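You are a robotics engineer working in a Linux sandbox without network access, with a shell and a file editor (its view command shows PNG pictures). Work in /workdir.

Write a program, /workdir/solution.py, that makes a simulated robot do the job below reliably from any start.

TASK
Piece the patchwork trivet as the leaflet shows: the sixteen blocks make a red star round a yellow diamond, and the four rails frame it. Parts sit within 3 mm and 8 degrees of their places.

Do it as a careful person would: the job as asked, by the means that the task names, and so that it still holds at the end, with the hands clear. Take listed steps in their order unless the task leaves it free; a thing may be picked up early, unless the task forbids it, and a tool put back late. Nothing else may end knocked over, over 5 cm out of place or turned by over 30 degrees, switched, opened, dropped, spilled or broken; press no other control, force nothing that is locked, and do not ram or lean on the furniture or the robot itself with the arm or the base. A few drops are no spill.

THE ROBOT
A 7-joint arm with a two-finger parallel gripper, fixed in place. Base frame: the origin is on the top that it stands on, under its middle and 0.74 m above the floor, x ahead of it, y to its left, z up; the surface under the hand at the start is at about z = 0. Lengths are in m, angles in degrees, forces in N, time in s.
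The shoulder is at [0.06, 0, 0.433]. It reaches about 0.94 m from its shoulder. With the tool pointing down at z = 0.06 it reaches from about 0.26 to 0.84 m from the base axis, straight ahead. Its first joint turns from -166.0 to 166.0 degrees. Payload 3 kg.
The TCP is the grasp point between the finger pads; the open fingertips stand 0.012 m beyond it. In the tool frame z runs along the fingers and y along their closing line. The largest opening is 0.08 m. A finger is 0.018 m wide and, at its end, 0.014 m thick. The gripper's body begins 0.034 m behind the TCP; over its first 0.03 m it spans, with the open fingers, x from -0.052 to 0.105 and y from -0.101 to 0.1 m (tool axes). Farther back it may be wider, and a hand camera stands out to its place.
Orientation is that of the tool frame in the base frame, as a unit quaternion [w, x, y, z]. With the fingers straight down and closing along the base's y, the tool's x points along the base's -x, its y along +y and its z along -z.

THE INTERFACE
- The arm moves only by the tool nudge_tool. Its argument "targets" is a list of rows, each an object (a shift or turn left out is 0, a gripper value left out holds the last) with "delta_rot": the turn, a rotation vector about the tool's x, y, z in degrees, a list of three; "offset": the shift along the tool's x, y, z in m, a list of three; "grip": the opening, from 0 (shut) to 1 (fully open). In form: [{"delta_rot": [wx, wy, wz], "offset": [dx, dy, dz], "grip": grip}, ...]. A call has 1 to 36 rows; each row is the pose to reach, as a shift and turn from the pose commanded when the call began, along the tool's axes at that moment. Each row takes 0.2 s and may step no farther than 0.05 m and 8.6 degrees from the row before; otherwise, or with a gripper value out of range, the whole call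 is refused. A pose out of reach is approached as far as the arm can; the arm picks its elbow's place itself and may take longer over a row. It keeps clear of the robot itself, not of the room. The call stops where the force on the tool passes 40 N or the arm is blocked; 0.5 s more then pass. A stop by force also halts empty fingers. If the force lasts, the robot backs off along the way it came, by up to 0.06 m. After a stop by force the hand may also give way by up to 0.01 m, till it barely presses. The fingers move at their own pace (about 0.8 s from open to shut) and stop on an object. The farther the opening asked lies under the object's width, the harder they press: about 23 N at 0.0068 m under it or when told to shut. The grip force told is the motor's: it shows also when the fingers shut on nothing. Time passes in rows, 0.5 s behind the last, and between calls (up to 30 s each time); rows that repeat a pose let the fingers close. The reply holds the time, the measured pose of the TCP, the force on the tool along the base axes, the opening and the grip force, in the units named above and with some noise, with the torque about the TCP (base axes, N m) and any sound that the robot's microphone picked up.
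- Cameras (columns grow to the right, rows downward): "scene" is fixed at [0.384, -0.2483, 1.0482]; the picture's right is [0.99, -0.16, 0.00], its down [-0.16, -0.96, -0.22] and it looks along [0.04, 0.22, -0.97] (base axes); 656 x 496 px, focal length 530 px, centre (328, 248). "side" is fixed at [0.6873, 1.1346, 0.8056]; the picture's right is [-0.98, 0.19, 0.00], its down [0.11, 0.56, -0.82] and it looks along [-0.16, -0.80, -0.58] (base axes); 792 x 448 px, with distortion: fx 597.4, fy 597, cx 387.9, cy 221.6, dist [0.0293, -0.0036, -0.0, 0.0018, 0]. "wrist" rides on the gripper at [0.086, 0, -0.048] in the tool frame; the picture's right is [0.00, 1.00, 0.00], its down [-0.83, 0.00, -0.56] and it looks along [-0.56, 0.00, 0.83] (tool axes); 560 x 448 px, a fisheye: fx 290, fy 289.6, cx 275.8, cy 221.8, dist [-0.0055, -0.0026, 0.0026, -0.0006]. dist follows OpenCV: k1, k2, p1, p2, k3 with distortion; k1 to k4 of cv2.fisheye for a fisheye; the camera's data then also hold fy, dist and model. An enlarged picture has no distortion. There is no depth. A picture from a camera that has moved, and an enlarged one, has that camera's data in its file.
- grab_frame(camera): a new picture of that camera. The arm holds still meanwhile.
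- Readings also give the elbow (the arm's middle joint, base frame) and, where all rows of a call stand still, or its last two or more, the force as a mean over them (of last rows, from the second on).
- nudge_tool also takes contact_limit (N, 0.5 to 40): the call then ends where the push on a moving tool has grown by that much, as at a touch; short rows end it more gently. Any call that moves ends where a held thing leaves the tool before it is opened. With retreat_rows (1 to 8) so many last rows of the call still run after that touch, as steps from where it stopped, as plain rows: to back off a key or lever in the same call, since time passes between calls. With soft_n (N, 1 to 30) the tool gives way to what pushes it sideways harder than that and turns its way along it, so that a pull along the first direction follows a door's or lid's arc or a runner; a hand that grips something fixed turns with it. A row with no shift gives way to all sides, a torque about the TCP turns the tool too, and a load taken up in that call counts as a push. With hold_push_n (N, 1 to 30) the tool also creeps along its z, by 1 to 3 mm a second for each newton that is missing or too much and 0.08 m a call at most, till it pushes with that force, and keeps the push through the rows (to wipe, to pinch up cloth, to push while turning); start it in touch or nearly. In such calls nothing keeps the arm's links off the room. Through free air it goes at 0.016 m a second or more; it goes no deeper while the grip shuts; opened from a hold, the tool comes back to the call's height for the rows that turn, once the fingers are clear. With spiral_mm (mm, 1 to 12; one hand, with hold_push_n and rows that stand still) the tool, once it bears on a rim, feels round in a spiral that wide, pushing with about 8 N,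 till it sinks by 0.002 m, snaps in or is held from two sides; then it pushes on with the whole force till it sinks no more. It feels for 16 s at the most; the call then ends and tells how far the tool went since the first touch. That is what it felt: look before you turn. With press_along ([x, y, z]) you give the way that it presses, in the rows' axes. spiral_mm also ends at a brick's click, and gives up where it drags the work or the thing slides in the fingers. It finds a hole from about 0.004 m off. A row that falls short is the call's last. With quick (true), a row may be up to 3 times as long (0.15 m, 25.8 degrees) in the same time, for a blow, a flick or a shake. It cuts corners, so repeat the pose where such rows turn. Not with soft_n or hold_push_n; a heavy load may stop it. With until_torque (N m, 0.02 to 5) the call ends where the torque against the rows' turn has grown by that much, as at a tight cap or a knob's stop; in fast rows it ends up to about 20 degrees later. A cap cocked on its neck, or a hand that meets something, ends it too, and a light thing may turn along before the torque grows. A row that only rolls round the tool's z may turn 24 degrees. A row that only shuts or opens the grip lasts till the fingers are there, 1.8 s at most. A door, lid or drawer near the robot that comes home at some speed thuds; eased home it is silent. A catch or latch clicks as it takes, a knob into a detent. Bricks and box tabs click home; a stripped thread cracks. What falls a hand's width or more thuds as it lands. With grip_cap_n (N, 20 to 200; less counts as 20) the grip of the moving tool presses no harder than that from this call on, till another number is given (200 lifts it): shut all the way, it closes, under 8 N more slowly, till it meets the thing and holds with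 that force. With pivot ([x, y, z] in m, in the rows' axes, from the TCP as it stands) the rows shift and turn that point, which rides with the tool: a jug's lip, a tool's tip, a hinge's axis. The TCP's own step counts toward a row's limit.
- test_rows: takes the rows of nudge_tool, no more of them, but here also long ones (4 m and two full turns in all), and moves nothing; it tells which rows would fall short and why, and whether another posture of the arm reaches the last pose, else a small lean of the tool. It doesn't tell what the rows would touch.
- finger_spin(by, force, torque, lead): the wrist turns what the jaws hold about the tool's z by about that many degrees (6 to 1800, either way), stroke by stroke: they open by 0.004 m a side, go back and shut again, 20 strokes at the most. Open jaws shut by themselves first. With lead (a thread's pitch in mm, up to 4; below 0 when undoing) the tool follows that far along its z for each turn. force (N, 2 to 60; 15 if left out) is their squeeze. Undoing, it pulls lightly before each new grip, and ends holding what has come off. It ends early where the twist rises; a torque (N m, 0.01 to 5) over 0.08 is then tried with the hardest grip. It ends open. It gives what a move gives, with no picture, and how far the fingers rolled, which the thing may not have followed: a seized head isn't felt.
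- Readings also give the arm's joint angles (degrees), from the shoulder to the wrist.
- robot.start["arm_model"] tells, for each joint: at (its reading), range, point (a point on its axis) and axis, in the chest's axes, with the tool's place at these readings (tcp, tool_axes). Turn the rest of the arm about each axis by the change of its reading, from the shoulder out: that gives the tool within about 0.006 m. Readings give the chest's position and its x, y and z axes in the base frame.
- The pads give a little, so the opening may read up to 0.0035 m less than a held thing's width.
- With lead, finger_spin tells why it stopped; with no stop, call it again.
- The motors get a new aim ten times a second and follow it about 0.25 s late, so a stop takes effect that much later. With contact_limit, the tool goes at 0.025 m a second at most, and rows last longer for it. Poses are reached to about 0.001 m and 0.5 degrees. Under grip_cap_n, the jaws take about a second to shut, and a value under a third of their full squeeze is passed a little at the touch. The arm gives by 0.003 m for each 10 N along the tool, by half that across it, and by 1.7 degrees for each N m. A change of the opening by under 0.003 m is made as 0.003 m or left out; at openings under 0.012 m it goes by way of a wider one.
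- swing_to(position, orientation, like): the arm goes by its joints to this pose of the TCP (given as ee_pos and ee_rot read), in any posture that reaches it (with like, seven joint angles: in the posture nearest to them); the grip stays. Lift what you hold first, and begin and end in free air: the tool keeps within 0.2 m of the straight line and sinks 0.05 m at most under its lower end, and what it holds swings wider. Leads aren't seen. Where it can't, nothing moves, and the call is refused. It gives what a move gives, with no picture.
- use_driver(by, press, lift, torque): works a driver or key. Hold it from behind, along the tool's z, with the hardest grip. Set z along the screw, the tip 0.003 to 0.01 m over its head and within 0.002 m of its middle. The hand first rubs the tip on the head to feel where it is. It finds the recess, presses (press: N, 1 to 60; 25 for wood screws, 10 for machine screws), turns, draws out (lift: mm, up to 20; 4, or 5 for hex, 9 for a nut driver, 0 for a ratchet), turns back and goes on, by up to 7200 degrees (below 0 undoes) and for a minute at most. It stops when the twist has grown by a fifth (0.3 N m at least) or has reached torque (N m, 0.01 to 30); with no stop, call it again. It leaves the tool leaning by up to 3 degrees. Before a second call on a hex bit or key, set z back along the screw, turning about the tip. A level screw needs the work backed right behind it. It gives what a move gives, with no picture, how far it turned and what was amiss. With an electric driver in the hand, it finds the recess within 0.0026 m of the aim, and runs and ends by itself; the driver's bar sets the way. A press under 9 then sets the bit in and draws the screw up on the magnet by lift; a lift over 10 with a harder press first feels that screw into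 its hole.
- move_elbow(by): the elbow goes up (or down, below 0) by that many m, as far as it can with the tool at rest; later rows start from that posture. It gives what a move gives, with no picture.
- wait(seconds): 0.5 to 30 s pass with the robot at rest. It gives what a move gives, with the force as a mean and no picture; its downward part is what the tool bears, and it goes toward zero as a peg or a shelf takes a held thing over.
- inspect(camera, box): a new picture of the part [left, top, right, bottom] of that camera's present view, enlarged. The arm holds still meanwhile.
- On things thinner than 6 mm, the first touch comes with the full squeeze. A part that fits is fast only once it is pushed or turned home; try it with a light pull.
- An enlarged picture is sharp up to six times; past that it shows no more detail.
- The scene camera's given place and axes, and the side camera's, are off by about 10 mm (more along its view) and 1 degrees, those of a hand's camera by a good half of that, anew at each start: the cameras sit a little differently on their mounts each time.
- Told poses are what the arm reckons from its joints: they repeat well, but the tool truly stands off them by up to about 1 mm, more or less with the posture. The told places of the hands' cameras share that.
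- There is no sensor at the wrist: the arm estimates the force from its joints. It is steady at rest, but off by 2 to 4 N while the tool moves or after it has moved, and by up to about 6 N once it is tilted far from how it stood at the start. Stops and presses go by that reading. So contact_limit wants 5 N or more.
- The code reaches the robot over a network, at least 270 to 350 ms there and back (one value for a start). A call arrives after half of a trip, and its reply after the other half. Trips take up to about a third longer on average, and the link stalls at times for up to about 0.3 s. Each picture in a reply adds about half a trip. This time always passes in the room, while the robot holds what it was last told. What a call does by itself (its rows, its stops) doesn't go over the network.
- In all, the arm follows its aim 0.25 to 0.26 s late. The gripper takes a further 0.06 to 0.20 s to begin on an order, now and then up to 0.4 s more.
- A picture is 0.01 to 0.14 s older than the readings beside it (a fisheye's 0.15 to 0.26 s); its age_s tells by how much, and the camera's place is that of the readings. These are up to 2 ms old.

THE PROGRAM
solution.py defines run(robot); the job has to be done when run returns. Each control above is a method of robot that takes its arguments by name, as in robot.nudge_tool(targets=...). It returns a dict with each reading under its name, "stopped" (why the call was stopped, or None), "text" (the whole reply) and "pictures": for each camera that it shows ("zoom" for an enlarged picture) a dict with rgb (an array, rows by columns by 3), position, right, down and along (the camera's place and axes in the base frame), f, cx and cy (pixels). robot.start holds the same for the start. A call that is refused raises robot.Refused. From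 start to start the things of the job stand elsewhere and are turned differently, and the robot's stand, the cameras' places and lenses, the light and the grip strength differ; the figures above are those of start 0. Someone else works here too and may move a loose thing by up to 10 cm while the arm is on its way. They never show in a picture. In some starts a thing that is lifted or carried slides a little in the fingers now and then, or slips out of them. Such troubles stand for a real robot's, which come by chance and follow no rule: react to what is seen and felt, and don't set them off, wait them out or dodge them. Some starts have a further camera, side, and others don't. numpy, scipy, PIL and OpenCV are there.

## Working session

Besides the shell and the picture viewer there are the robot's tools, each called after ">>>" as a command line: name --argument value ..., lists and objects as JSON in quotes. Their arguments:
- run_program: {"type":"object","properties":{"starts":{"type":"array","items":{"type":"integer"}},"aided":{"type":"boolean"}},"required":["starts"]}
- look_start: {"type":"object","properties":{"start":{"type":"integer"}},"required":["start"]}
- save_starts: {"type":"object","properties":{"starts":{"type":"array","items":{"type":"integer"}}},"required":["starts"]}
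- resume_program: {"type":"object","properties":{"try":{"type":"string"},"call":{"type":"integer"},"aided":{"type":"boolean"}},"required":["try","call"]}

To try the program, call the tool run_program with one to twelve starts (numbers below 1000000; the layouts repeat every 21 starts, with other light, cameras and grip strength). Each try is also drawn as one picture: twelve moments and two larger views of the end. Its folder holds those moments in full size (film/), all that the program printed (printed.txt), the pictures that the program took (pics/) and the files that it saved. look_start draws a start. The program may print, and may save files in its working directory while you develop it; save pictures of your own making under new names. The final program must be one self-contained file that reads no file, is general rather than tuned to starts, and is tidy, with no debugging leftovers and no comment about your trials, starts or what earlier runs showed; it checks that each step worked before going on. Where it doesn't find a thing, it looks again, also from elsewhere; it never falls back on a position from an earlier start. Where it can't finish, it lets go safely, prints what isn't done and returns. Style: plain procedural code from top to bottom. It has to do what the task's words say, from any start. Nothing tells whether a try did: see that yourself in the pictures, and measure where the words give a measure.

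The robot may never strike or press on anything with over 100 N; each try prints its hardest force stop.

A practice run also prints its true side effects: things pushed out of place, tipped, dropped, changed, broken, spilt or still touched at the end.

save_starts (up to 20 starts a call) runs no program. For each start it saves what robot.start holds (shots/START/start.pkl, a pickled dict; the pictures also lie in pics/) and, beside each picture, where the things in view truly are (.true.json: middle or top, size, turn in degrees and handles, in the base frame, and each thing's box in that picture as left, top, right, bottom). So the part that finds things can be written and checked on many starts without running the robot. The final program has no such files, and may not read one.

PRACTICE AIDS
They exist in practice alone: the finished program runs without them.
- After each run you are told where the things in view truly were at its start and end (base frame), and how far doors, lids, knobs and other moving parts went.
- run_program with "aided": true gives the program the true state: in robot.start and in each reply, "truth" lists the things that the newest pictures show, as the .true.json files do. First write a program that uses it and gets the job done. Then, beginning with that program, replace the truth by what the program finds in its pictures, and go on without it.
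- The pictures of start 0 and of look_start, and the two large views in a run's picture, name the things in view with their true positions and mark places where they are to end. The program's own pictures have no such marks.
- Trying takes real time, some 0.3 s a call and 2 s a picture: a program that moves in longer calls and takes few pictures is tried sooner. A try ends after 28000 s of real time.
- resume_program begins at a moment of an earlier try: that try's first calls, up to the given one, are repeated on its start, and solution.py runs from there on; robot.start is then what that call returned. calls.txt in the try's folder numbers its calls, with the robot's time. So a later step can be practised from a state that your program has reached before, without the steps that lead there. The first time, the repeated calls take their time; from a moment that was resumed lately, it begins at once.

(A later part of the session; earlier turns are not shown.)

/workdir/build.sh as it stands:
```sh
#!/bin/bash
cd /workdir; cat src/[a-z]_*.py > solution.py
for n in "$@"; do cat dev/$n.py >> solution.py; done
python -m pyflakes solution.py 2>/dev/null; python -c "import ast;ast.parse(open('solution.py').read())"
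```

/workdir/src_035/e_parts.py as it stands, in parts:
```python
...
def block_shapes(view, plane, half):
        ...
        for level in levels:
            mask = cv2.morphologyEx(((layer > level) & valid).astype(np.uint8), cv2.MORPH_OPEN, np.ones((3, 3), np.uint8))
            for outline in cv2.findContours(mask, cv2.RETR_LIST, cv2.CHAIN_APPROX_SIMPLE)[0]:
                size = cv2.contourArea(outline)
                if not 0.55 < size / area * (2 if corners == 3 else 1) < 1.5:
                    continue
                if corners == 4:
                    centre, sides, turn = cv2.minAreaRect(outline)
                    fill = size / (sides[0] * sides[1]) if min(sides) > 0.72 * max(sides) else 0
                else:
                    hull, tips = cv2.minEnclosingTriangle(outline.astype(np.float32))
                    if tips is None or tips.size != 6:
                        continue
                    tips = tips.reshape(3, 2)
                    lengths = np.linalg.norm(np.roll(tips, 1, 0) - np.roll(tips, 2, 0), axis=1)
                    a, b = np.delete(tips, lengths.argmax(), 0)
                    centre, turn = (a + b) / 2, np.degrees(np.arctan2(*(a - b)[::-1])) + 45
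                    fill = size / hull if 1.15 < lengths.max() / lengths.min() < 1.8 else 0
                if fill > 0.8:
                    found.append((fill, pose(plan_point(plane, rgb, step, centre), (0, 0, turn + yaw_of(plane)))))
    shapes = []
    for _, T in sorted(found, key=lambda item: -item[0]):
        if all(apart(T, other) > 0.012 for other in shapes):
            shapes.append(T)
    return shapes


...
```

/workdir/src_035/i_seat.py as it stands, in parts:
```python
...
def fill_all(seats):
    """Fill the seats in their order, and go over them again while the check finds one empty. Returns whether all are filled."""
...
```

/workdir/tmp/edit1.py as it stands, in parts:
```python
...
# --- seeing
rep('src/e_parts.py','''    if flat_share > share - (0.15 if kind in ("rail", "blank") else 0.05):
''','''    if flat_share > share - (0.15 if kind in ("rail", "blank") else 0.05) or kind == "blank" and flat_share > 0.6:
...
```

```bash
cd /workdir && cat src/i_seat.py; cat dev/shim.py
```

```text
# ---------------------------------------------------------------- room at a seat

def seating_ways(seat, board, grasps):
    """For hand poses in the part's frame: the ways down to where the fingertips just clear the neighbours' tops."""
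    ways = []
    for hand in board @ seat["at"] @ grasps:
        depth = board[2, 3] + seat["at"][2, 3] - tip_height(hand)
        ways.append([raised(hand, height) for height in (0.036, 0.022 if seat["kind"] == "rail" else 0.019, depth + 0.0008)])
    return np.array(ways)


def rate_seating(seat, board, grasps):
    load = carry_all(inverse(grasps), part_points(seat["kind"], np.eye(4)))
    return rate_ways(seating_ways(seat, board, grasps), grip_widths(seat["kind"], grasps) + 0.006, load, board=board)


def seating_costs(seat, board):
    """The fine grasps, each with what it costs to seat the part with it."""
    grasps, costs = fine_grasps(seat["kind"])
    costs = costs + rate_seating(seat, board, grasps.reshape(-1, 4, 4))[0].reshape(costs.shape)
    if len(like_turns(seat["kind"])) > 1:
        costs[:] = costs.min(0)
    return grasps.reshape(-1, 4, 4), costs.ravel()


def plan_slide(shift):
    """The best hand pose for drawing the board along by the two tall pegs at a corner, with its joint angles; or None."""
    pegs = [at for at, size in free_pegs() if size == TALL_PEG]
    hands = [S["board"] @ hand_pose((*(a + b) / 2, TIP + 0.004), np.degrees(np.arctan2(*(a - b)[::-1])) + 90)
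             for a, b in itertools.permutations(pegs, 2) if np.linalg.norm(a - b) < 0.05]
    if not hands:
        return None
    ways = np.stack([raised(hands, 0.04), hands], 1)
    awkward, joints = rate_ways(ways, PEG_GRIP + 0.01)
    awkward += rate_ways(pose(shift) @ ways, PEG_GRIP + 0.01, board=pose(shift) @ S["board"])[0]
    best = awkward.argmin()
    return (hands[best], joints[best]) if np.isfinite(awkward[best]) else None


def slide_board(shift, hand, joints):
    """Draw the board along and measure where it got to, as it may turn and lag behind the hand."""
    set_grip(PEG_GRIP + 0.01)
    travel(raised(hand, 0.04), joints)
    if not board_is_there(look()):
        return find_board_again()
    before = S["board"]
    settle_at(raised(hand, 0.018))
    if not feel(hand, step=0.003) and not set_grip(PEG_GRIP - 0.008) and abs(S["opening"] - PEG_GRIP) < 0.004:
        feel(pose(shift) @ S["hand"], 18, 0.004)
        S["board"] = pose((S["hand"] - hand)[:3, 3] * (1, 1, 0)) @ before
    set_grip(PEG_GRIP + 0.01)
    move(raised(S["hand"], 0.04))
    find_board_again()
    S["slid"] = S["slid"] + (S["board"] - before)[:3, 3]


def make_room(needy):
    """Slide the board if that gives the hand more room at these seats. Returns whether it did.

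    It goes over 45 mm in all only where nothing less will do.
    """
    def awkwardness(seat, board):
        return np.clip(seating_costs(seat, board)[1].min() - 2, 0, 20)

    needy = sorted(needy, key=lambda seat: -awkwardness(seat, S["board"]))
    rim = box_points((-BOARD_HALF, -BOARD_HALF, 0), (BOARD_HALF, BOARD_HALF, 0), 0.01)
    best = sum(awkwardness(seat, S["board"]) for seat in needy) - 1, None
    for length, angle in itertools.product((0.015, 0.025, 0.035, 0.044, 0.06, 0.08), range(0, 360, 15)):
        shift = carry(spin(yaw_of(S["board"]) + angle), (length, 0, 0)) - S["slid"]
        distance, points = np.linalg.norm(shift), carry(pose(shift) @ S["board"], rim)
        room = min(low_distance(points, loose_boxes()).min(), tall_distance(points).min() + 0.003, stand_distance(points).min())
        if distance < 0.005 or room < 0.002:
            continue
        new = np.abs(carry(inverse(S["board as mapped"]), points)[:, :2]).max(1) > BOARD_HALF + 0.02
        cost = 30 * distance + 10 * (length > 0.045) + min((S["heights"][map_cell(points[new])] > MAT_THICK * 0.75).sum() / 4, 3)
        lagging = pose(shift * (1 - 0.003 / distance)) @ S["board"]
        for seat in needy:
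            cost += awkwardness(seat, lagging) if cost < best[0] else np.inf
        if cost < best[0] and (plan := plan_slide(shift)):
            best = cost, (shift, *plan)
    if best[1]:
        slide_board(*best[1])
    return bool(best[1])


def room_at(seat):
    """The grasps with which the seat can be filled and their costs, after sliding the board where that is needed."""
    rails = [other for other in S["seats"] if other["kind"] == "rail" and not other["filled"] and other is not seat]
    while seat.setdefault("slides", 0) < 6:
        if all(seating_costs(other, S["board"])[1].min() < 4 for other in [seat] + rails * (seat["kind"] == "rail")):
            break
        seat["slides"] += 1
        if not make_room([seat] + rails):
            break
    return seating_costs(seat, S["board"])


# ---------------------------------------------------------------- choosing a part

def easiest(parts, grasps, costs, limit):
    """The part that is easiest to take, if any costs less than the limit."""
    best = None
    for part in parts:
        plan = plan_pick(part, grasps, costs)
        if plan and plan["cost"] < limit:
            best, limit = part, plan["cost"] - 0.3
        if limit < 1:
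            break
    return best


def clear_the_way():
    """Move a part that lies on the board, a fallen rail, or a part by the robot's stand that the growing trivet would wall in."""
    for part in sorted(S["parts"], key=lambda part: radius_of(part["at"][:3, 3])):
        cramped = radius_of(part["at"][:3, 3]) < 0.2 and part.get("tries", 0) < 2
        if cramped:
            part["tries"] = part.get("tries", 0) + 1
            grasps, costs = fine_grasps(part["kind"])
            cramped = not easiest([part], grasps.reshape(-1, 4, 4), costs.ravel(), 3)
        if (cramped or over_board(part["kind"], part["at"]) or part["kind"] == "rail" and has_fallen(part)) and move_out(part):
            return True
    return False


def fetch(seat):
    """Take a part for the seat. One that cannot be taken suitably is first moved to where it can."""
    kind = seat["kind"]
    grasps, costs = room_at(seat)
    if not np.isfinite(costs.min()):
        raise RuntimeError("the hand has no room at the seat")
    if not any_loose(kind):
        search_everywhere(kind)
    parts = sorted((part for part in S["parts"] if part["kind"] == kind), key=lambda part: apart(part["at"], S["board"]))
    costs = np.where(costs < costs.min() + 2.6, costs - costs.min(), np.inf)
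    part = easiest(parts, grasps, costs, 5)
    if part:
        pick(part, grasps, costs)
        return
    parts += [part for part in S["parts"] if part["kind"] in UNNAMED]
    crowd = [other for other in S["parts"] if any(0 < apart(other["at"], part["at"]) < 0.08 for part in parts)]
    if not any(move_out(part) for part in parts + crowd):
        for part in parts:
            forget(part)
        S["discount"] = min(S["discount"] + 0.004, 0.008)  # the map errs on the high side, and a grasp ends in a guarded move
        raise RuntimeError("no such part can be reached" if parts else "no such part is to be seen")


# ---------------------------------------------------------------- seating a part

def plan_seating(seat):
    """The best way to seat the part as it is held, and the joint angles at its start; None if there is none."""
    grasps = np.array([spin(turn) @ inverse(S["held"]["at"]) for turn in like_turns(seat["kind"])])
    awkward, joints = rate_seating(seat, S["board"], grasps)
    ways = seating_ways(seat, S["board"], grasps)
    best = (awkward + detour(ways[:, 0], joints)).argmin()
    return (ways[best], joints[best]) if np.isfinite(awkward[best]) else None


def settle_at(hand):
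    """Move to the pose and correct what is left over."""
    for attempt in range(4):
        stopped = move(hand)
        if stopped:
            raise RuntimeError(stopped)
        if apart(S["hand"], hand) < 0.0005 and abs(wrap(yaw_of(S["hand"]) - yaw_of(hand))) < 0.3:
            return


def sink_swaying(height, radius):
    """Let the hand down to this height in small circles, so that a part finds its pegs."""
    shares = np.linspace(0, 1, 36)[1:]
    sway = radius * np.interp(shares, (0, 0.1, 0.75, 0.95), (0, 1, 1, 0)) * np.exp(10j * np.pi * shares)
    drop = (height - S["hand"][2, 3]) * shares
    return move(*(pose(shift) @ S["hand"] for shift in zip(sway.real, sway.imag, drop)), contact_limit=12)


def lower_onto_seat(seat):
    """Carry the part over its seat, measure both from there and let it down. Returns whether it got there."""
    looked, unmoved, misses = False, False, 0
    for attempt in range(10):
        plan = plan_seating(seat)
        if plan is None:
            return False
        (hover, low, deepest), joints = plan
        if not nearly_at(hover):
            travel(hover, joints)
            looked = False
        if not looked:
            if not measure_grip():
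                return False
            looked = board_is_there(look()) or unmoved
            if not looked:
                before = S["board"]
                find_board_again()
                unmoved = np.allclose(carry(before, seat["at"][:3, 3]), carry(S["board"], seat["at"][:3, 3]), atol=0.001)
            continue
        settle_at(low)
        if seat["kind"] == "rail" or misses:
            stopped = sink_swaying(deepest[2, 3], 0.0015)
        else:
            stopped = feel(raised(S["hand"], deepest[2, 3] - S["hand"][2, 3]), 8, 0.003)
        if not stopped or S["hand"][2, 3] < deepest[2, 3] + 0.001:
            return True
        move(hover)
        looked, misses = False, misses + 1
        if misses == 3:
            break
    return False


def press_home(seat):
    """Press on the part with the shut fingers; the height of the touch tells whether it is seated.

    One that has caught on its peg or on a neighbour is rubbed round until it drops.
    """
    top = S["level"] + seat["at"][2, 3]
    set_grip(0)
    feel(raised(S["hand"], top + 0.005 - tip_height(S["hand"])), step=0.005)
    height = touch_down(top - 0.005, 9)
    for radius in (0.003, 0.005):
        if height is not None and top + 0.0015 < height < top + 0.009:
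            sink_swaying(S["hand"][2, 3] - 0.002, radius)
            move(raised(S["hand"], 0.005))
            height = touch_down(top - 0.005, 9)
    move(raised(S["hand"], 0.05))
    return height is not None and abs(height - top) < 0.0015


def go_above(seat):
    """Bring the empty hand to where it can press on the seat's part alone. Returns whether it got there."""
    grasps, costs = seating_costs(seat, S["board"])
    return go_to_best(seating_ways(seat, S["board"], pose((0, 0.005 * (seat["kind"] == "rail"), 0)) @ grasps)[:, 0], costs)


def fell_into(seat):
    """Sort out the parts that seem to lie on the board. Returns whether one lay over this seat and is now pressed home."""
    if any(over_board(part["kind"], part["at"]) for part in S["parts"]):
        find_board_again()
    for part in S["parts"]:
        if "eye" in part and is_seated(part):
            forget(part)
        elif lies_at(seat, part) and seat.setdefault("presses", 0) < 3 and go_above(seat):
            seat["presses"] += 1
            if press_home(seat):
                forget(part)
                return True
            look_again_for(part)
            break
    return False


def let_go(seat):
    """Let the part drop home. Returns whether it sits there."""
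    set_grip(2 * half_size(seat["kind"])[1] + 0.007)
    S["held"] = None
    move(raised(S["hand"], 0.018))
    return press_home(seat)


def recover():
    """After trouble: get the hand up and empty, and look for a part that it has lost."""
    note(S["robot"].wait(seconds=0.5))
    if S["held"] and not holding():
        kind, S["held"] = S["held"]["kind"], None
        S["falls"].append(S["hand"][:3, 3])
        return search_near(S["falls"][-1], kind)
    rise_clear()
    if S["held"]:
        measure_grip()
        set_aside()
        find_board_again()


def try_to_fill(seat):
    """One step towards filling the seat. Returns whether its part now sits there."""
    if fell_into(seat):
        return True
    if clear_the_way():
        return False
    above = part_points(seat["kind"], raised(S["board"] @ seat["at"], 0.01))
    for part in S["parts"]:
        if box_distance(above, *box_of(part["kind"], part["at"])).min() < -0.002:
            look_again_for(part)
            raise RuntimeError("a loose part lies in the way")
    fetch(seat)
    if not S["held"]:
        return False
    if holding_edgewise():
        lay_flat()
        return False
    if lower_onto_seat(seat) and let_go(seat):
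        return True
    if S["held"]:
        set_aside()
    find_board_again()
    search_near((S["board"] @ seat["at"])[:3, 3], seat["kind"])
    return False


def fill(seat):
    """Bring a part to the seat, trying again after whatever goes wrong."""
    troubles, troubled = 0, False
    for attempt in range(24):
        try:
            if troubled or S["held"]:
                troubled = False
                recover()
            seat["filled"] = try_to_fill(seat)
        except Exception as trouble:
            print(f"Trouble with a {seat['kind']} part: {trouble}")
            troubles, troubled = troubles + 1, True
        if seat["filled"] or troubles > 5:
            break
    S.update(shunned=[], moved=[], discount=0.0)


# ---------------------------------------------------------------- the job

def shows_part(view, seat):
    at = S["board"] @ seat["at"]
    if seat["kind"] == "rail":
        colour = colour_at(view, at, np.array([(x, 0, 0) for x in np.linspace(-0.06, 0.06, 9)]))
        return colour is not None and ratio(colour, 0, 1) > 0.03
    kind, seen = name_block(view, at)
    return kind == seat["kind"] and np.allclose(seen, at)


def check_trivet():
    """Look the trivet over, and feel where the pictures leave a doubt. A seat that fails counts as empty again."""
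    doubtful, views = [seat for seat in S["seats"] if seat["filled"]], []
    for attempt in range(3):
        view = view_from_above(S["board"][:3, 3], 0.24, 0.16, views)
        if view is None or not board_is_there(view):
            find_board_again()
            continue
        views.append(view)
        doubtful = [seat for seat in doubtful if not shows_part(view, seat)]
        if not doubtful:
            return
    for seat in doubtful:
        if go_above(seat):
            seat["filled"] = press_home(seat)


def fill_all(seats):
    """Fill the seats in their order, and go over them again while the check finds one empty. Returns whether all are filled."""
    for attempt in range(3):
        for seat in seats:
            if not seat["filled"]:
                fill(seat)
        if S["held"]:
            recover()
        check_trivet()
        if all(seat["filled"] for seat in seats):
            return True
    return False


def withdraw():
    """Put down whatever is still held, and take the hand up."""
    loaded, S["held"] = S["held"] and holding(), None
    if loaded:
        feel(raised(S["hand"], 0.003 - tip_height(S["hand"])), step=0.004)
        set_grip(S["opening"] + 0.012)
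    move(raised(S["hand"], max(0.0, 0.14 - S["hand"][2, 3])))


def run(robot):
    begin(robot)
    try:
        survey()
        if fill_all(S["seats"][:16]):
            fill_all(S["seats"])
    except Exception as trouble:
        print(f"Giving up: {trouble}")
    withdraw()
    missing = [f"{number} ({seat['kind']})" for number, seat in enumerate(S["seats"], 1) if not seat["filled"]]
    print("Not done: no part at seats " + ", ".join(missing) if missing else "The trivet is pieced.")


# ---- development shim
import pickle as _pk, time as _tm, traceback as _tb
np.set_printoptions(precision=1, suppress=True, linewidth=170)
_OUT = open('out.txt', 'w'); _LOG = []; _T0 = _tm.time()
def say(*a): print('%4.0f|%5.0f' % (_tm.time() - _T0, S.get('clock', 0)), *a, file=_OUT, flush=True)
def _p(T): return '(%.1f %.1f %.1f y%.1f t%.1f)' % (*(T[:3, 3] * 1000), yaw_of(T), tilt_of(T))
_note, _look, _travel = note, look, travel
def note(reply):
    r = _note(reply); S['clock'] = reply['clock']; S['force'] = reply['ft_force']
    if r and 'by as much as was asked' not in r: say('STOPPED', r[:200], _p(S['hand']), reply['ft_force'])
    if reply.get('sound'): say('SOUND', reply['sound'])
    return r
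def _state():
    import copy
    return copy.deepcopy({k: S[k] for k in ('mount', 'level', 'seats', 'parts', 'held', 'board', 'calibrated', 'joints', 'hand', 'opening', 'shift') if k in S})
def look(*a):
    v = _look(*a); v['n'] = len(_LOG)
    _LOG.append(None)
    with open('views.pkl', 'ab') as f:
        _pk.dump(dict(view={k: (cv2.imencode('.png', x)[1] if k == 'rgb' else x) for k, x in v.items()}, args=a, state=_state(), by=_tb.extract_stack()[-2].name), f)
    return v
def travel(goal, joints):
    t = _tm.time()
    try: _travel(goal, joints)
    except Exception as e:
        say('travel failed', e, _p(goal), joints.round()); raise
    if np.abs(S['joints'] - joints).max() > 15: say('posture differs', joints.round(), S['joints'].round())
def _wrap(name, before=None, after=None):
    f = globals()[name]
    def g(*a, **k):
        if before: say(name, before(*a, **k))
        try: r = f(*a, **k)
        except Exception as e:
            say(name, 'raised', repr(e)[:300]); raise
        if after: say(name, '->', after(r, *a, **k))
        return r
    globals()[name] = g
def _g(T): return '(%.1f %.1f %.1f r%s)' % (*(T[:3, 3] * 1000), rotation_of(pose(turn=(180, 0, 0)) @ T).round(1))
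def _parts(): return ' '.join(p['kind'][:2] + '(%.0f %.0f %.0f)' % tuple(p['at'][:3, 3] * 1000) for p in S['parts'])
def _dump(name):
    import copy
    _pk.dump({k: v for k, v in S.items() if k != 'robot'}, open(name, 'wb'))
_wrap('survey', None, lambda r: (_dump('S.pkl'), _p(S['board']), '%.4f' % S['level'], len(S['parts']), _parts())[1:])
_wrap('fill', lambda s: ('=========', [x is s for x in S['seats']].index(True), s['kind']))
_wrap('pick', lambda p, *a: (p['kind'], _p(p['at'])), lambda r, *a: (r, round(S['opening'], 4), _p(S['hand']), S['held'] and _g(S['held']['at'])))
_wrap('look_at_part', None, lambda r, p: (r, 'v%d' % (len(_LOG) - 1), _p(p['at']), '%.2f' % p['doubt']))
_wrap('measure_grip', lambda: _g(S['held']['at']), lambda r: (bool(r), 'v%d' % (len(_LOG) - 1), _g(S['held']['at'])))
_wrap('close_on', None, lambda r, p, plan: (r, _p(p['at'])))
_wrap('turn_over', lambda: '')
_wrap('grip_gently', None, lambda r, w: (bool(r), round(S['opening'], 4)))
_wrap('move_out', lambda p: (p['kind'], _p(p['at'])))
_wrap('board_is_there', None, lambda r, v: (r, 'v%d' % v['n'], _p(S['board'])))
_wrap('lower_onto_seat', None, lambda r, s: (r, _p(S['hand']), S['held'] and _p(inverse(S['board'] @ s['at']) @ S['hand'] @ S['held']['at'])))
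_wrap('touch_down', None, lambda r, *a: r and round(r * 1000, 1))
_wrap('let_go', None, lambda r, s: (r, 'v%d' % (len(_LOG) - 1)) if not r or s['kind']=='rail' else r)
_wrap('swing')
_wrap('sink_swaying', lambda h, r: (round(h * 1000, 1), r), lambda r, *a: (r and 'MISS', _p(S['hand']), S['force']))
_wrap('solve_mount', None, lambda r, *a: (len(a[0]), round(r[2] * 1000, 2)))
_feel = feel
def feel(goal, *a, **k):
    r = _feel(goal, *a, **k)
    if r and _tb.extract_stack()[-2].name in ('lower_onto_seat', 'slide_board'): say('MISS', _p(goal), _p(S['hand']), S['force'])
    return r
_wrap('check_trivet', None, lambda r: ('v%d' % (len(_LOG) - 1), [int(s['filled']) for s in S['seats']]))
_wrap('set_aside', lambda *a: _p(S['hand']), lambda r, *a: (_p(S['hand']), S['parts'][-1]['kind'], _p(S['parts'][-1]['at'])))
_wrap('make_room', lambda s: [round(seating_costs(x, S['board'])[1].min(), 1) for x in s], lambda r, *a: _p(S['board']))
_wrap('slide_board', lambda s, h, j: (s * 1000, _p(h)))
_wrap('search_near', lambda p, *k: (k, np.array(p) * 1000), lambda r, p, *a: ('v%d' % (len(_LOG) - 1), [q['kind'] + _p(q['at']) for q in S['parts'] if apart(q['at'], pose(p)) < .13 and 'eye' in q][::-1][:3]))
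_wrap('search_everywhere', lambda k: k, lambda r, *a: _parts())
_wrap('find_board_again', lambda: '', lambda r: _p(S['board']))
_wrap('recover', lambda: _p(S['hand']))
_wrap('fetch')
_wrap('press_home', None, lambda r, s: bool(r) if _tb.extract_stack()[-3].name != 'let_go' else '')
_wrap('go_above', None, lambda r, s: r)
_wrap('tumbled_block', None, lambda r, *a: r is not None and _p(r))
_wrap('fallen_rail', None, lambda r, *a: r is not None and _p(r))
_wrap('plan_drag', lambda p: (p['kind'], _p(p['at'])), lambda r, p: r and [_p(T) for T in r[0]])
_wrap('drag_out', None, lambda r, p: r)
_wrap('try_to_fill')
_wrap('lay_flat', lambda: '')
_wrap('release', lambda *a: _p(S['hand']))
_run = run
def run(robot):
    try: _run(robot)
    except Exception:
        say(_tb.format_exc()); raise
    finally:
        _dump('Send.pkl')
    say('END')
```

```bash
cd /workdir && ls runs | tail -12; for d in runs/035_*; do echo "== $d"; grep -n -B4 -A2 "STOPPED" $d/out.txt | grep -B4 -A2 -i "40 N\|force on\|passed" | cut -c1-260; done | head -150
```

```text
034_start207
034_start209
034_start210
034_start213
035_start201
035_start202
035_start204
035_start205
035_start207
035_start209
035_start210
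035_start213
== runs/035_start201
== runs/035_start202
169- 504|  624 measure_grip (3.0 -0.0 7.1 r[-9.4 -9.4 89.6])
170- 505|  624 measure_grip -> (True, 'v60', '(3.8 -0.0 7.0 r[-9.2 -9.1 89.2])')
171- 506|  624 board_is_there -> (True, 'v61', '(494.6 14.0 11.3 y-127.8 t0.0)')
172- 510|  629 lower_onto_seat -> (True, '(460.8 8.4 39.5 y52.6 t11.5)', '(0.4 -0.1 6.6 y-0.0 t0.2)')
173: 515|  636 STOPPED stopped in row 6: the force on the tool passed its limit at 40 N (the readings are from after the stop); the commanded pose is now the measured one (461.3 8.5 39.2 y52.5 t12.0) [0.8, 0.3, 0.1]
174- 515|  636 touch_down -> 25.6
175- 515|  638 press_home -> 
--
436-1389| 1556 fallen_rail -> (402.6 -79.3 17.7 y148.1 t3.1)
437-1389| 1556 search_near -> ('v135', [])
438-1389| 1556 move_out ('rail', '(402.6 -79.3 17.7 y148.1 t3.1)')
439-1390| 1556 pick ('rail', '(402.6 -79.3 17.7 y148.1 t3.1)')
440:1404| 1571 STOPPED stopped in row 6: the force on the tool passed its limit at 40 N (the readings are from after the stop); the commanded pose is now the measured one (386.1 -69.4 28.7 y148.0 t2.4) [-0.2, 1.6, 1.1]
441-1404| 1571 grip_gently -> (False, 0.0161)
442-1405| 1572 close_on -> (False, '(402.6 -79.3 17.7 y148.1 t3.1)')
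--
490-1582| 1744 search_near -> ('v157', ['rail(393.0 -95.3 15.1 y-43.4 t0.0)'])
491-1582| 1744 drag_out -> True
492-1582| 1744 pick ('rail', '(393.0 -95.3 15.1 y-43.4 t0.0)')
493-1586| 1749 look_at_part -> (True, 'v158', '(392.7 -94.9 16.2 y-43.3 t0.0)', '0.17')
494:1594| 1761 STOPPED stopped in row 5: the force on the tool passed its limit at 44 N (the readings are from after the stop); the commanded pose is now the measured one (405.4 -107.2 20.3 y-43.5 t0.0) [-0.7, 1.1, 1.3]
495-1594| 1761 grip_gently -> (False, 0.0209)
496-1595| 1762 close_on -> (False, '(391.6 -93.7 14.4 y-43.3 t0.0)')
== runs/035_start204
456-1305| 1506 find_board_again 
457-1311| 1513 board_is_there -> (True, 'v151', '(437.9 15.8 11.7 y-135.1 t0.0)')
458-1311| 1513 find_board_again -> (437.9 15.8 11.7 y-135.1 t0.0)
459-1313| 1517 go_above -> True
460:1317| 1520 STOPPED stopped in row 5: the force on the tool passed its limit at 40 N (the readings are from after the stop); the commanded pose is now the measured one (338.9 70.8 53.0 y-135.1 t0.3) [-1.0, 1.7, 0.7]
461-1322| 1522 touch_down -> 40.9
462-1325| 1523 press_home -> False
--
531-1564| 1741 pick -> (False, 0.0, '(356.9 -88.7 79.3 y-44.9 t0.2)', None)
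532-1565| 1741 move_out ('rail', '(355.3 -86.8 18.4 y-45.1 t0.0)')
533-1565| 1741 pick ('rail', '(355.3 -86.8 18.4 y-45.1 t0.0)')
534-1567| 1741 look_at_part -> (True, 'v176', '(353.8 -85.2 18.4 y-45.2 t0.0)', '0.15')
535:1578| 1753 STOPPED stopped in row 4: the force on the tool passed its limit at 40 N (the readings are from after the stop); the commanded pose is now the measured one (352.1 -83.7 23.8 y-45.3 t0.0) [-1.0, 1.0, 0.6]
536-1578| 1753 close_on -> (False, '(351.5 -83.2 14.7 y-45.2 t0.0)')
537-1590| 1755 find_board_again 
--
552-1629| 1805 search_near -> ('v186', ['rail(350.8 -106.0 17.6 y-48.2 t0.0)'])
553-1629| 1805 drag_out -> True
554-1630| 1805 pick ('rail', '(350.8 -106.0 17.6 y-48.2 t0.0)')
555-1632| 1809 look_at_part -> (True, 'v187', '(349.6 -105.3 16.9 y-48.1 t0.0)', '0.17')
556:1638| 1819 STOPPED stopped in row 4: the force on the tool passed its limit at 40 N (the readings are from after the stop); the commanded pose is now the measured one (388.3 -149.3 20.8 y-48.2 t0.1) [-0.4, 1.3, -0.7]
557-1641| 1823 grip_gently -> (True, 0.0208)
558-1641| 1823 close_on -> (True, '(348.1 -103.8 15.3 y-48.1 t0.0)')
== runs/035_start205
== runs/035_start207
== runs/035_start209
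476-1309| 1535 search_near -> ('v149', ['rail(314.7 169.6 15.3 y179.9 t0.0)'])
477-1309| 1535 drag_out -> True
478-1310| 1535 pick ('rail', '(314.7 169.6 15.3 y179.9 t0.0)')
479-1313| 1540 look_at_part -> (True, 'v150', '(315.3 169.4 15.8 y-179.9 t0.0)', '0.18')
480:1320| 1551 STOPPED stopped in row 1: the force on the tool passed its limit at 40 N (the readings are from after the stop); the commanded pose is now the measured one (373.3 170.3 20.8 y0.1 t0.4) [1.0, 0.3, -0.9]
481-1320| 1551 grip_gently -> (False, 0.03)
482-1321| 1552 close_on -> (False, '(314.0 169.4 14.8 y-179.9 t0.0)')
--
488-1340| 1572 search_near -> ('v155', ['rail(315.3 168.9 16.2 y179.9 t0.0)'])
489-1340| 1572 pick -> (False, 0.033, '(376.0 134.1 195.2 y-30.2 t0.3)', None)
490-1340| 1572 pick ('rail', '(315.3 168.9 16.2 y179.9 t0.0)')
491-1345| 1577 look_at_part -> (True, 'v156', '(315.1 169.6 16.0 y180.0 t0.0)', '0.15')
492:1353| 1587 STOPPED stopped in row 4: the force on the tool passed its limit at 44 N (the readings are from after the stop); the commanded pose is now the measured one (333.7 169.7 20.4 y0.0 t0.1) [-0.9, 0.3, -1.6]
493-1356| 1590 grip_gently -> (True, 0.021)
494-1356| 1590 close_on -> (True, '(313.7 169.6 14.4 y180.0 t0.0)')
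--
526-1475| 1697 fallen_rail -> (343.2 171.9 14.1 y178.9 t0.4)
527-1475| 1697 search_near -> ('v167', ['rail(342.9 172.7 15.4 y-1.0 t0.0)'])
528-1475| 1697 pick ('rail', '(342.9 172.7 15.4 y-1.0 t0.0)')
529-1479| 1701 look_at_part -> (True, 'v168', '(343.4 172.7 17.3 y-1.1 t0.0)', '0.17')
530:1486| 1712 STOPPED stopped in row 1: the force on the tool passed its limit at 40 N (the readings are from after the stop); the commanded pose is now the measured one (380.8 171.7 20.6 y-1.3 t0.2) [-0.3, -0.4, -1.6]
531-1486| 1712 grip_gently -> (False, 0.0339)
532-1487| 1713 close_on -> (False, '(340.3 172.7 14.5 y-1.1 t0.0)')
== runs/035_start210
372-1053| 1225 fallen_rail -> (526.2 -32.8 14.9 y54.4 t0.0)
373-1053| 1225 search_near -> ('v113', ['rail(525.0 -34.4 16.4 y-125.5 t0.0)'])
374-1053| 1225 pick ('rail', '(225.5 -212.5 23.6 y-45.2 t0.0)')
375-1057| 1231 look_at_part -> (True, 'v114', '(225.7 -212.6 22.8 y-45.0 t0.0)', '0.17')
376:1066| 1245 STOPPED stopped in row 1: the force on the tool passed its limit at 40 N (the readings are from after the stop); the commanded pose is now the measured one (224.9 -212.4 28.7 y-45.2 t0.1) [-0.3, -1.9, -0.9]
377-1066| 1245 grip_gently -> (False, 0.0207)
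378-1067| 1246 close_on -> (False, '(225.5 -212.3 22.6 y-45.0 t0.0)')
== runs/035_start213
161- 470|  610 let_go -> True
162- 470|  610 fill ('=========', 11, 'red')
163- 471|  610 pick ('red', '(688.4 144.6 21.2 y144.3 t0.0)')
164- 474|  616 look_at_part -> (True, 'v58', '(687.0 144.0 23.1 y141.5 t0.0)', '0.16')
165: 477|  622 STOPPED stopped in row 8: the force on the tool passed its limit at 40 N (the readings are from after the stop); the commanded pose is now the measured one (687.2 144.4 34.8 y-128.6 t0.1) [-2.5, 0.7, 0.3]
166- 481|  629 grip_gently -> (True, 0.044)
167- 481|  629 close_on -> (True, '(687.1 144.2 22.8 y141.5 t0.0)')
```

```bash
cd /workdir && ./build.sh && cat > dev/unused.py <<'EOF'
import ast, collections, builtins, re
src = open('solution.py').read(); tree = ast.parse(src)
loads = collections.Counter(n.id for n in ast.walk(tree) if isinstance(n, ast.Name) and isinstance(n.ctx, ast.Load))
top = set()
for n in tree.body:
    if isinstance(n, (ast.FunctionDef, ast.ClassDef)): top.add(n.name)
    elif isinstance(n, ast.Assign):
        for t in n.targets:
            top |= {x.id for x in ast.walk(t) if isinstance(x, ast.Name)}
    elif isinstance(n, (ast.Import, ast.ImportFrom)):
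        top |= {(a.asname or a.name) for a in n.names}
print('unused top', [t for t in top if not loads[t]])
for f in tree.body:
    if not isinstance(f, ast.FunctionDef): continue
    st = {n.id for n in ast.walk(f) if isinstance(n, ast.Name) and isinstance(n.ctx, ast.Store)}
    st |= {a.arg for n in ast.walk(f) if isinstance(n, (ast.FunctionDef, ast.Lambda)) for a in n.args.args + ([n.args.vararg] if n.args.vararg else []) + ([n.args.kwarg] if n.args.kwarg else [])}
    st |= {n.name for n in ast.walk(f) if isinstance(n, ast.FunctionDef) and n is not f}
    st |= {n.name for n in ast.walk(f) if isinstance(n, ast.ExceptHandler) and n.name}
    ld = {n.id for n in ast.walk(f) if isinstance(n, ast.Name) and isinstance(n.ctx, ast.Load)}
    un = st - ld - {'_', 'attempt'}
    if un: print(f.name, 'unused local', un)
    und = ld - st - top - set(dir(builtins))
    if und: print(f.name, 'UNDEFINED', und)
    sh = st & top
    if sh: print(f.name, 'shadows', sh)
keys = collections.Counter(re.findall(r'S\["([^"]+)"\]', src))
print(keys)
print('longest lines', sorted((len(l) for l in src.splitlines()), reverse=True)[:10])
print([l for l in src.splitlines() if re.search(r'open\(|pickle|truth|print\(|start \d|\btry\b.*#', l)])
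EOF
python dev/unused.py; wc solution.py; grep -n "#" solution.py | grep -v "# -----" | cut -c1-200
```

```text
unused top ['run']
block_model unused local {'T'}
block_shapes shadows {'fill'}
move UNDEFINED {'step'}
fill_all shadows {'seats'}
Counter({'hand': 61, 'board': 52, 'held': 33, 'parts': 17, 'opening': 17, 'level': 16, 'seats': 12, 'robot': 10, 'heights': 7, 'shunned': 6, 'arm': 5, 'discount': 4, 'shift': 4, 'joints': 4, 'falls': 3, 'slid': 3, 'mount': 2, 'floor': 2, 'distances': 2, 'board as mapped': 2, 'drags': 2, 'moved': 2, 'grid_origin': 1, 'calibrated': 1, 'lens': 1})
longest lines [147, 145, 143, 141, 139, 139, 138, 135, 135, 134]
['            print(f"Trouble with a {seat[\'kind\']} part: {trouble}")', '        print(f"Giving up: {trouble}")', '    print("Not done: no part at seats " + ", ".join(missing) if missing else "The trivet is pieced.")']
  2305  14020 110335 solution.py
13:# The kit, in metres. A part's frame is at the middle of its top face, z up; the
14:# coloured corner of a block (red or blue) lies towards (+x, +y). A block that lies
15:# upside down shows bare wood with a hole and is "blank"; one that leans is "tumbled".
24:PEG_GRIP = 0.051  # across the two tall pegs at a corner
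25:SHORT_PEG, TALL_PEG = (0.0042, 0.0062, 0.002), (0.0037, 0.0162, 0.0015)  # radius, height, chamfer
27:# The robot.
33:PLATE = (-0.2, -0.135, 0.074), (0.155, 0.215, 0.103)  # the arm stands on it, and it overhangs the table
36:S = {}  # what is known so far: the latest readings, the parts, the map
463:LOW_TOP, UNSEEN_TOP = 0.036, 0.31  # the parts stay under the first; all else is taken to reach the second until mapped
845:BLOCK_EXTENT = np.array([BLOCK_HALF, BLOCK_HALF, BLOCK_THICK / 2]) - 0.0004  # to the middle of the chamfers
1356:SWEEP_RADIUS, SWEEP_HEIGHT, SWEEP_END = 0.47, 0.36, 100  # beyond that azimuth a post stands on the plate
1614:    for opening in (widths, 2 * half_size(kind)[1]):  # as they shut, the fingers must not twist the seated blocks
1673:        if not looked:  # the shut fingers may hide it
1752:    if kind != "rail" and abs(rise) < 0.0012:  # it has not slid, and the touch told its height better than a picture does
1782:    if kind in UNNAMED and len(places):  # it may have to be turned over from there
2071:        S["discount"] = min(S["discount"] + 0.004, 0.008)  # the map errs on the high side, and a grasp ends in a guarded move
```

```bash
cd /workdir && python - <<'EOF'
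p='src/e_parts.py'; s=open(p).read()
s=s.replace("fill = size / (sides[0]","fullness = size / (sides[0]").replace("fill = size / hull","fullness = size / hull").replace("if fill > 0.8:","if fullness > 0.8:").replace("found.append((fill, pose","found.append((fullness, pose")
open(p,'w').write(s)
p='src/i_seat.py'; s=open(p).read()
a=s.index("def fill_all(seats):"); b=s.index("def withdraw")
t=s[a:b].replace("def fill_all(seats)","def fill_all(wanted)").replace("for seat in seats","for seat in wanted")
s=s[:a]+t+s[b:]
open(p,'w').write(s)
EOF
./build.sh && python dev/unused.py | head -5 && diff -r src src_035; tail -5 solution.py; grep -c shim solution.py
```

```text
unused top ['run']
block_model unused local {'T'}
move UNDEFINED {'step'}
Counter({'hand': 61, 'board': 52, 'held': 33, 'parts': 17, 'opening': 17, 'level': 16, 'seats': 12, 'robot': 10, 'heights': 7, 'shunned': 6, 'arm': 5, 'discount': 4, 'shift': 4, 'joints': 4, 'falls': 3, 'slid': 3, 'mount': 2, 'floor': 2, 'distances': 2, 'board as mapped': 2, 'drags': 2, 'moved': 2, 'grid_origin': 1, 'calibrated': 1, 'lens': 1})
longest lines [147, 145, 143, 141, 139, 139, 138, 135, 135, 134]
diff -r src/e_parts.py src_035/e_parts.py
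79c79
<                     fullness = size / (sides[0] * sides[1]) if min(sides) > 0.72 * max(sides) else 0
---
>                     fill = size / (sides[0] * sides[1]) if min(sides) > 0.72 * max(sides) else 0
88,90c88,90
<                     fullness = size / hull if 1.15 < lengths.max() / lengths.min() < 1.8 else 0
<                 if fullness > 0.8:
<                     found.append((fullness, pose(plan_point(plane, rgb, step, centre), (0, 0, turn + yaw_of(plane)))))
---
>                     fill = size / hull if 1.15 < lengths.max() / lengths.min() < 1.8 else 0
>                 if fill > 0.8:
>                     found.append((fill, pose(plan_point(plane, rgb, step, centre), (0, 0, turn + yaw_of(plane)))))
diff -r src/i_seat.py src_035/i_seat.py
345c345
< def fill_all(wanted):
---
> def fill_all(seats):
348c348
<         for seat in wanted:
---
>         for seat in seats:
354c354
<         if all(seat["filled"] for seat in wanted):
---
>         if all(seat["filled"] for seat in seats):
    except Exception as trouble:
        print(f"Giving up: {trouble}")
    withdraw()
    missing = [f"{number} ({seat['kind']})" for number, seat in enumerate(S["seats"], 1) if not seat["filled"]]
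    print("Not done: no part at seats " + ", ".join(missing) if missing else "The trivet is pieced.")
0
```

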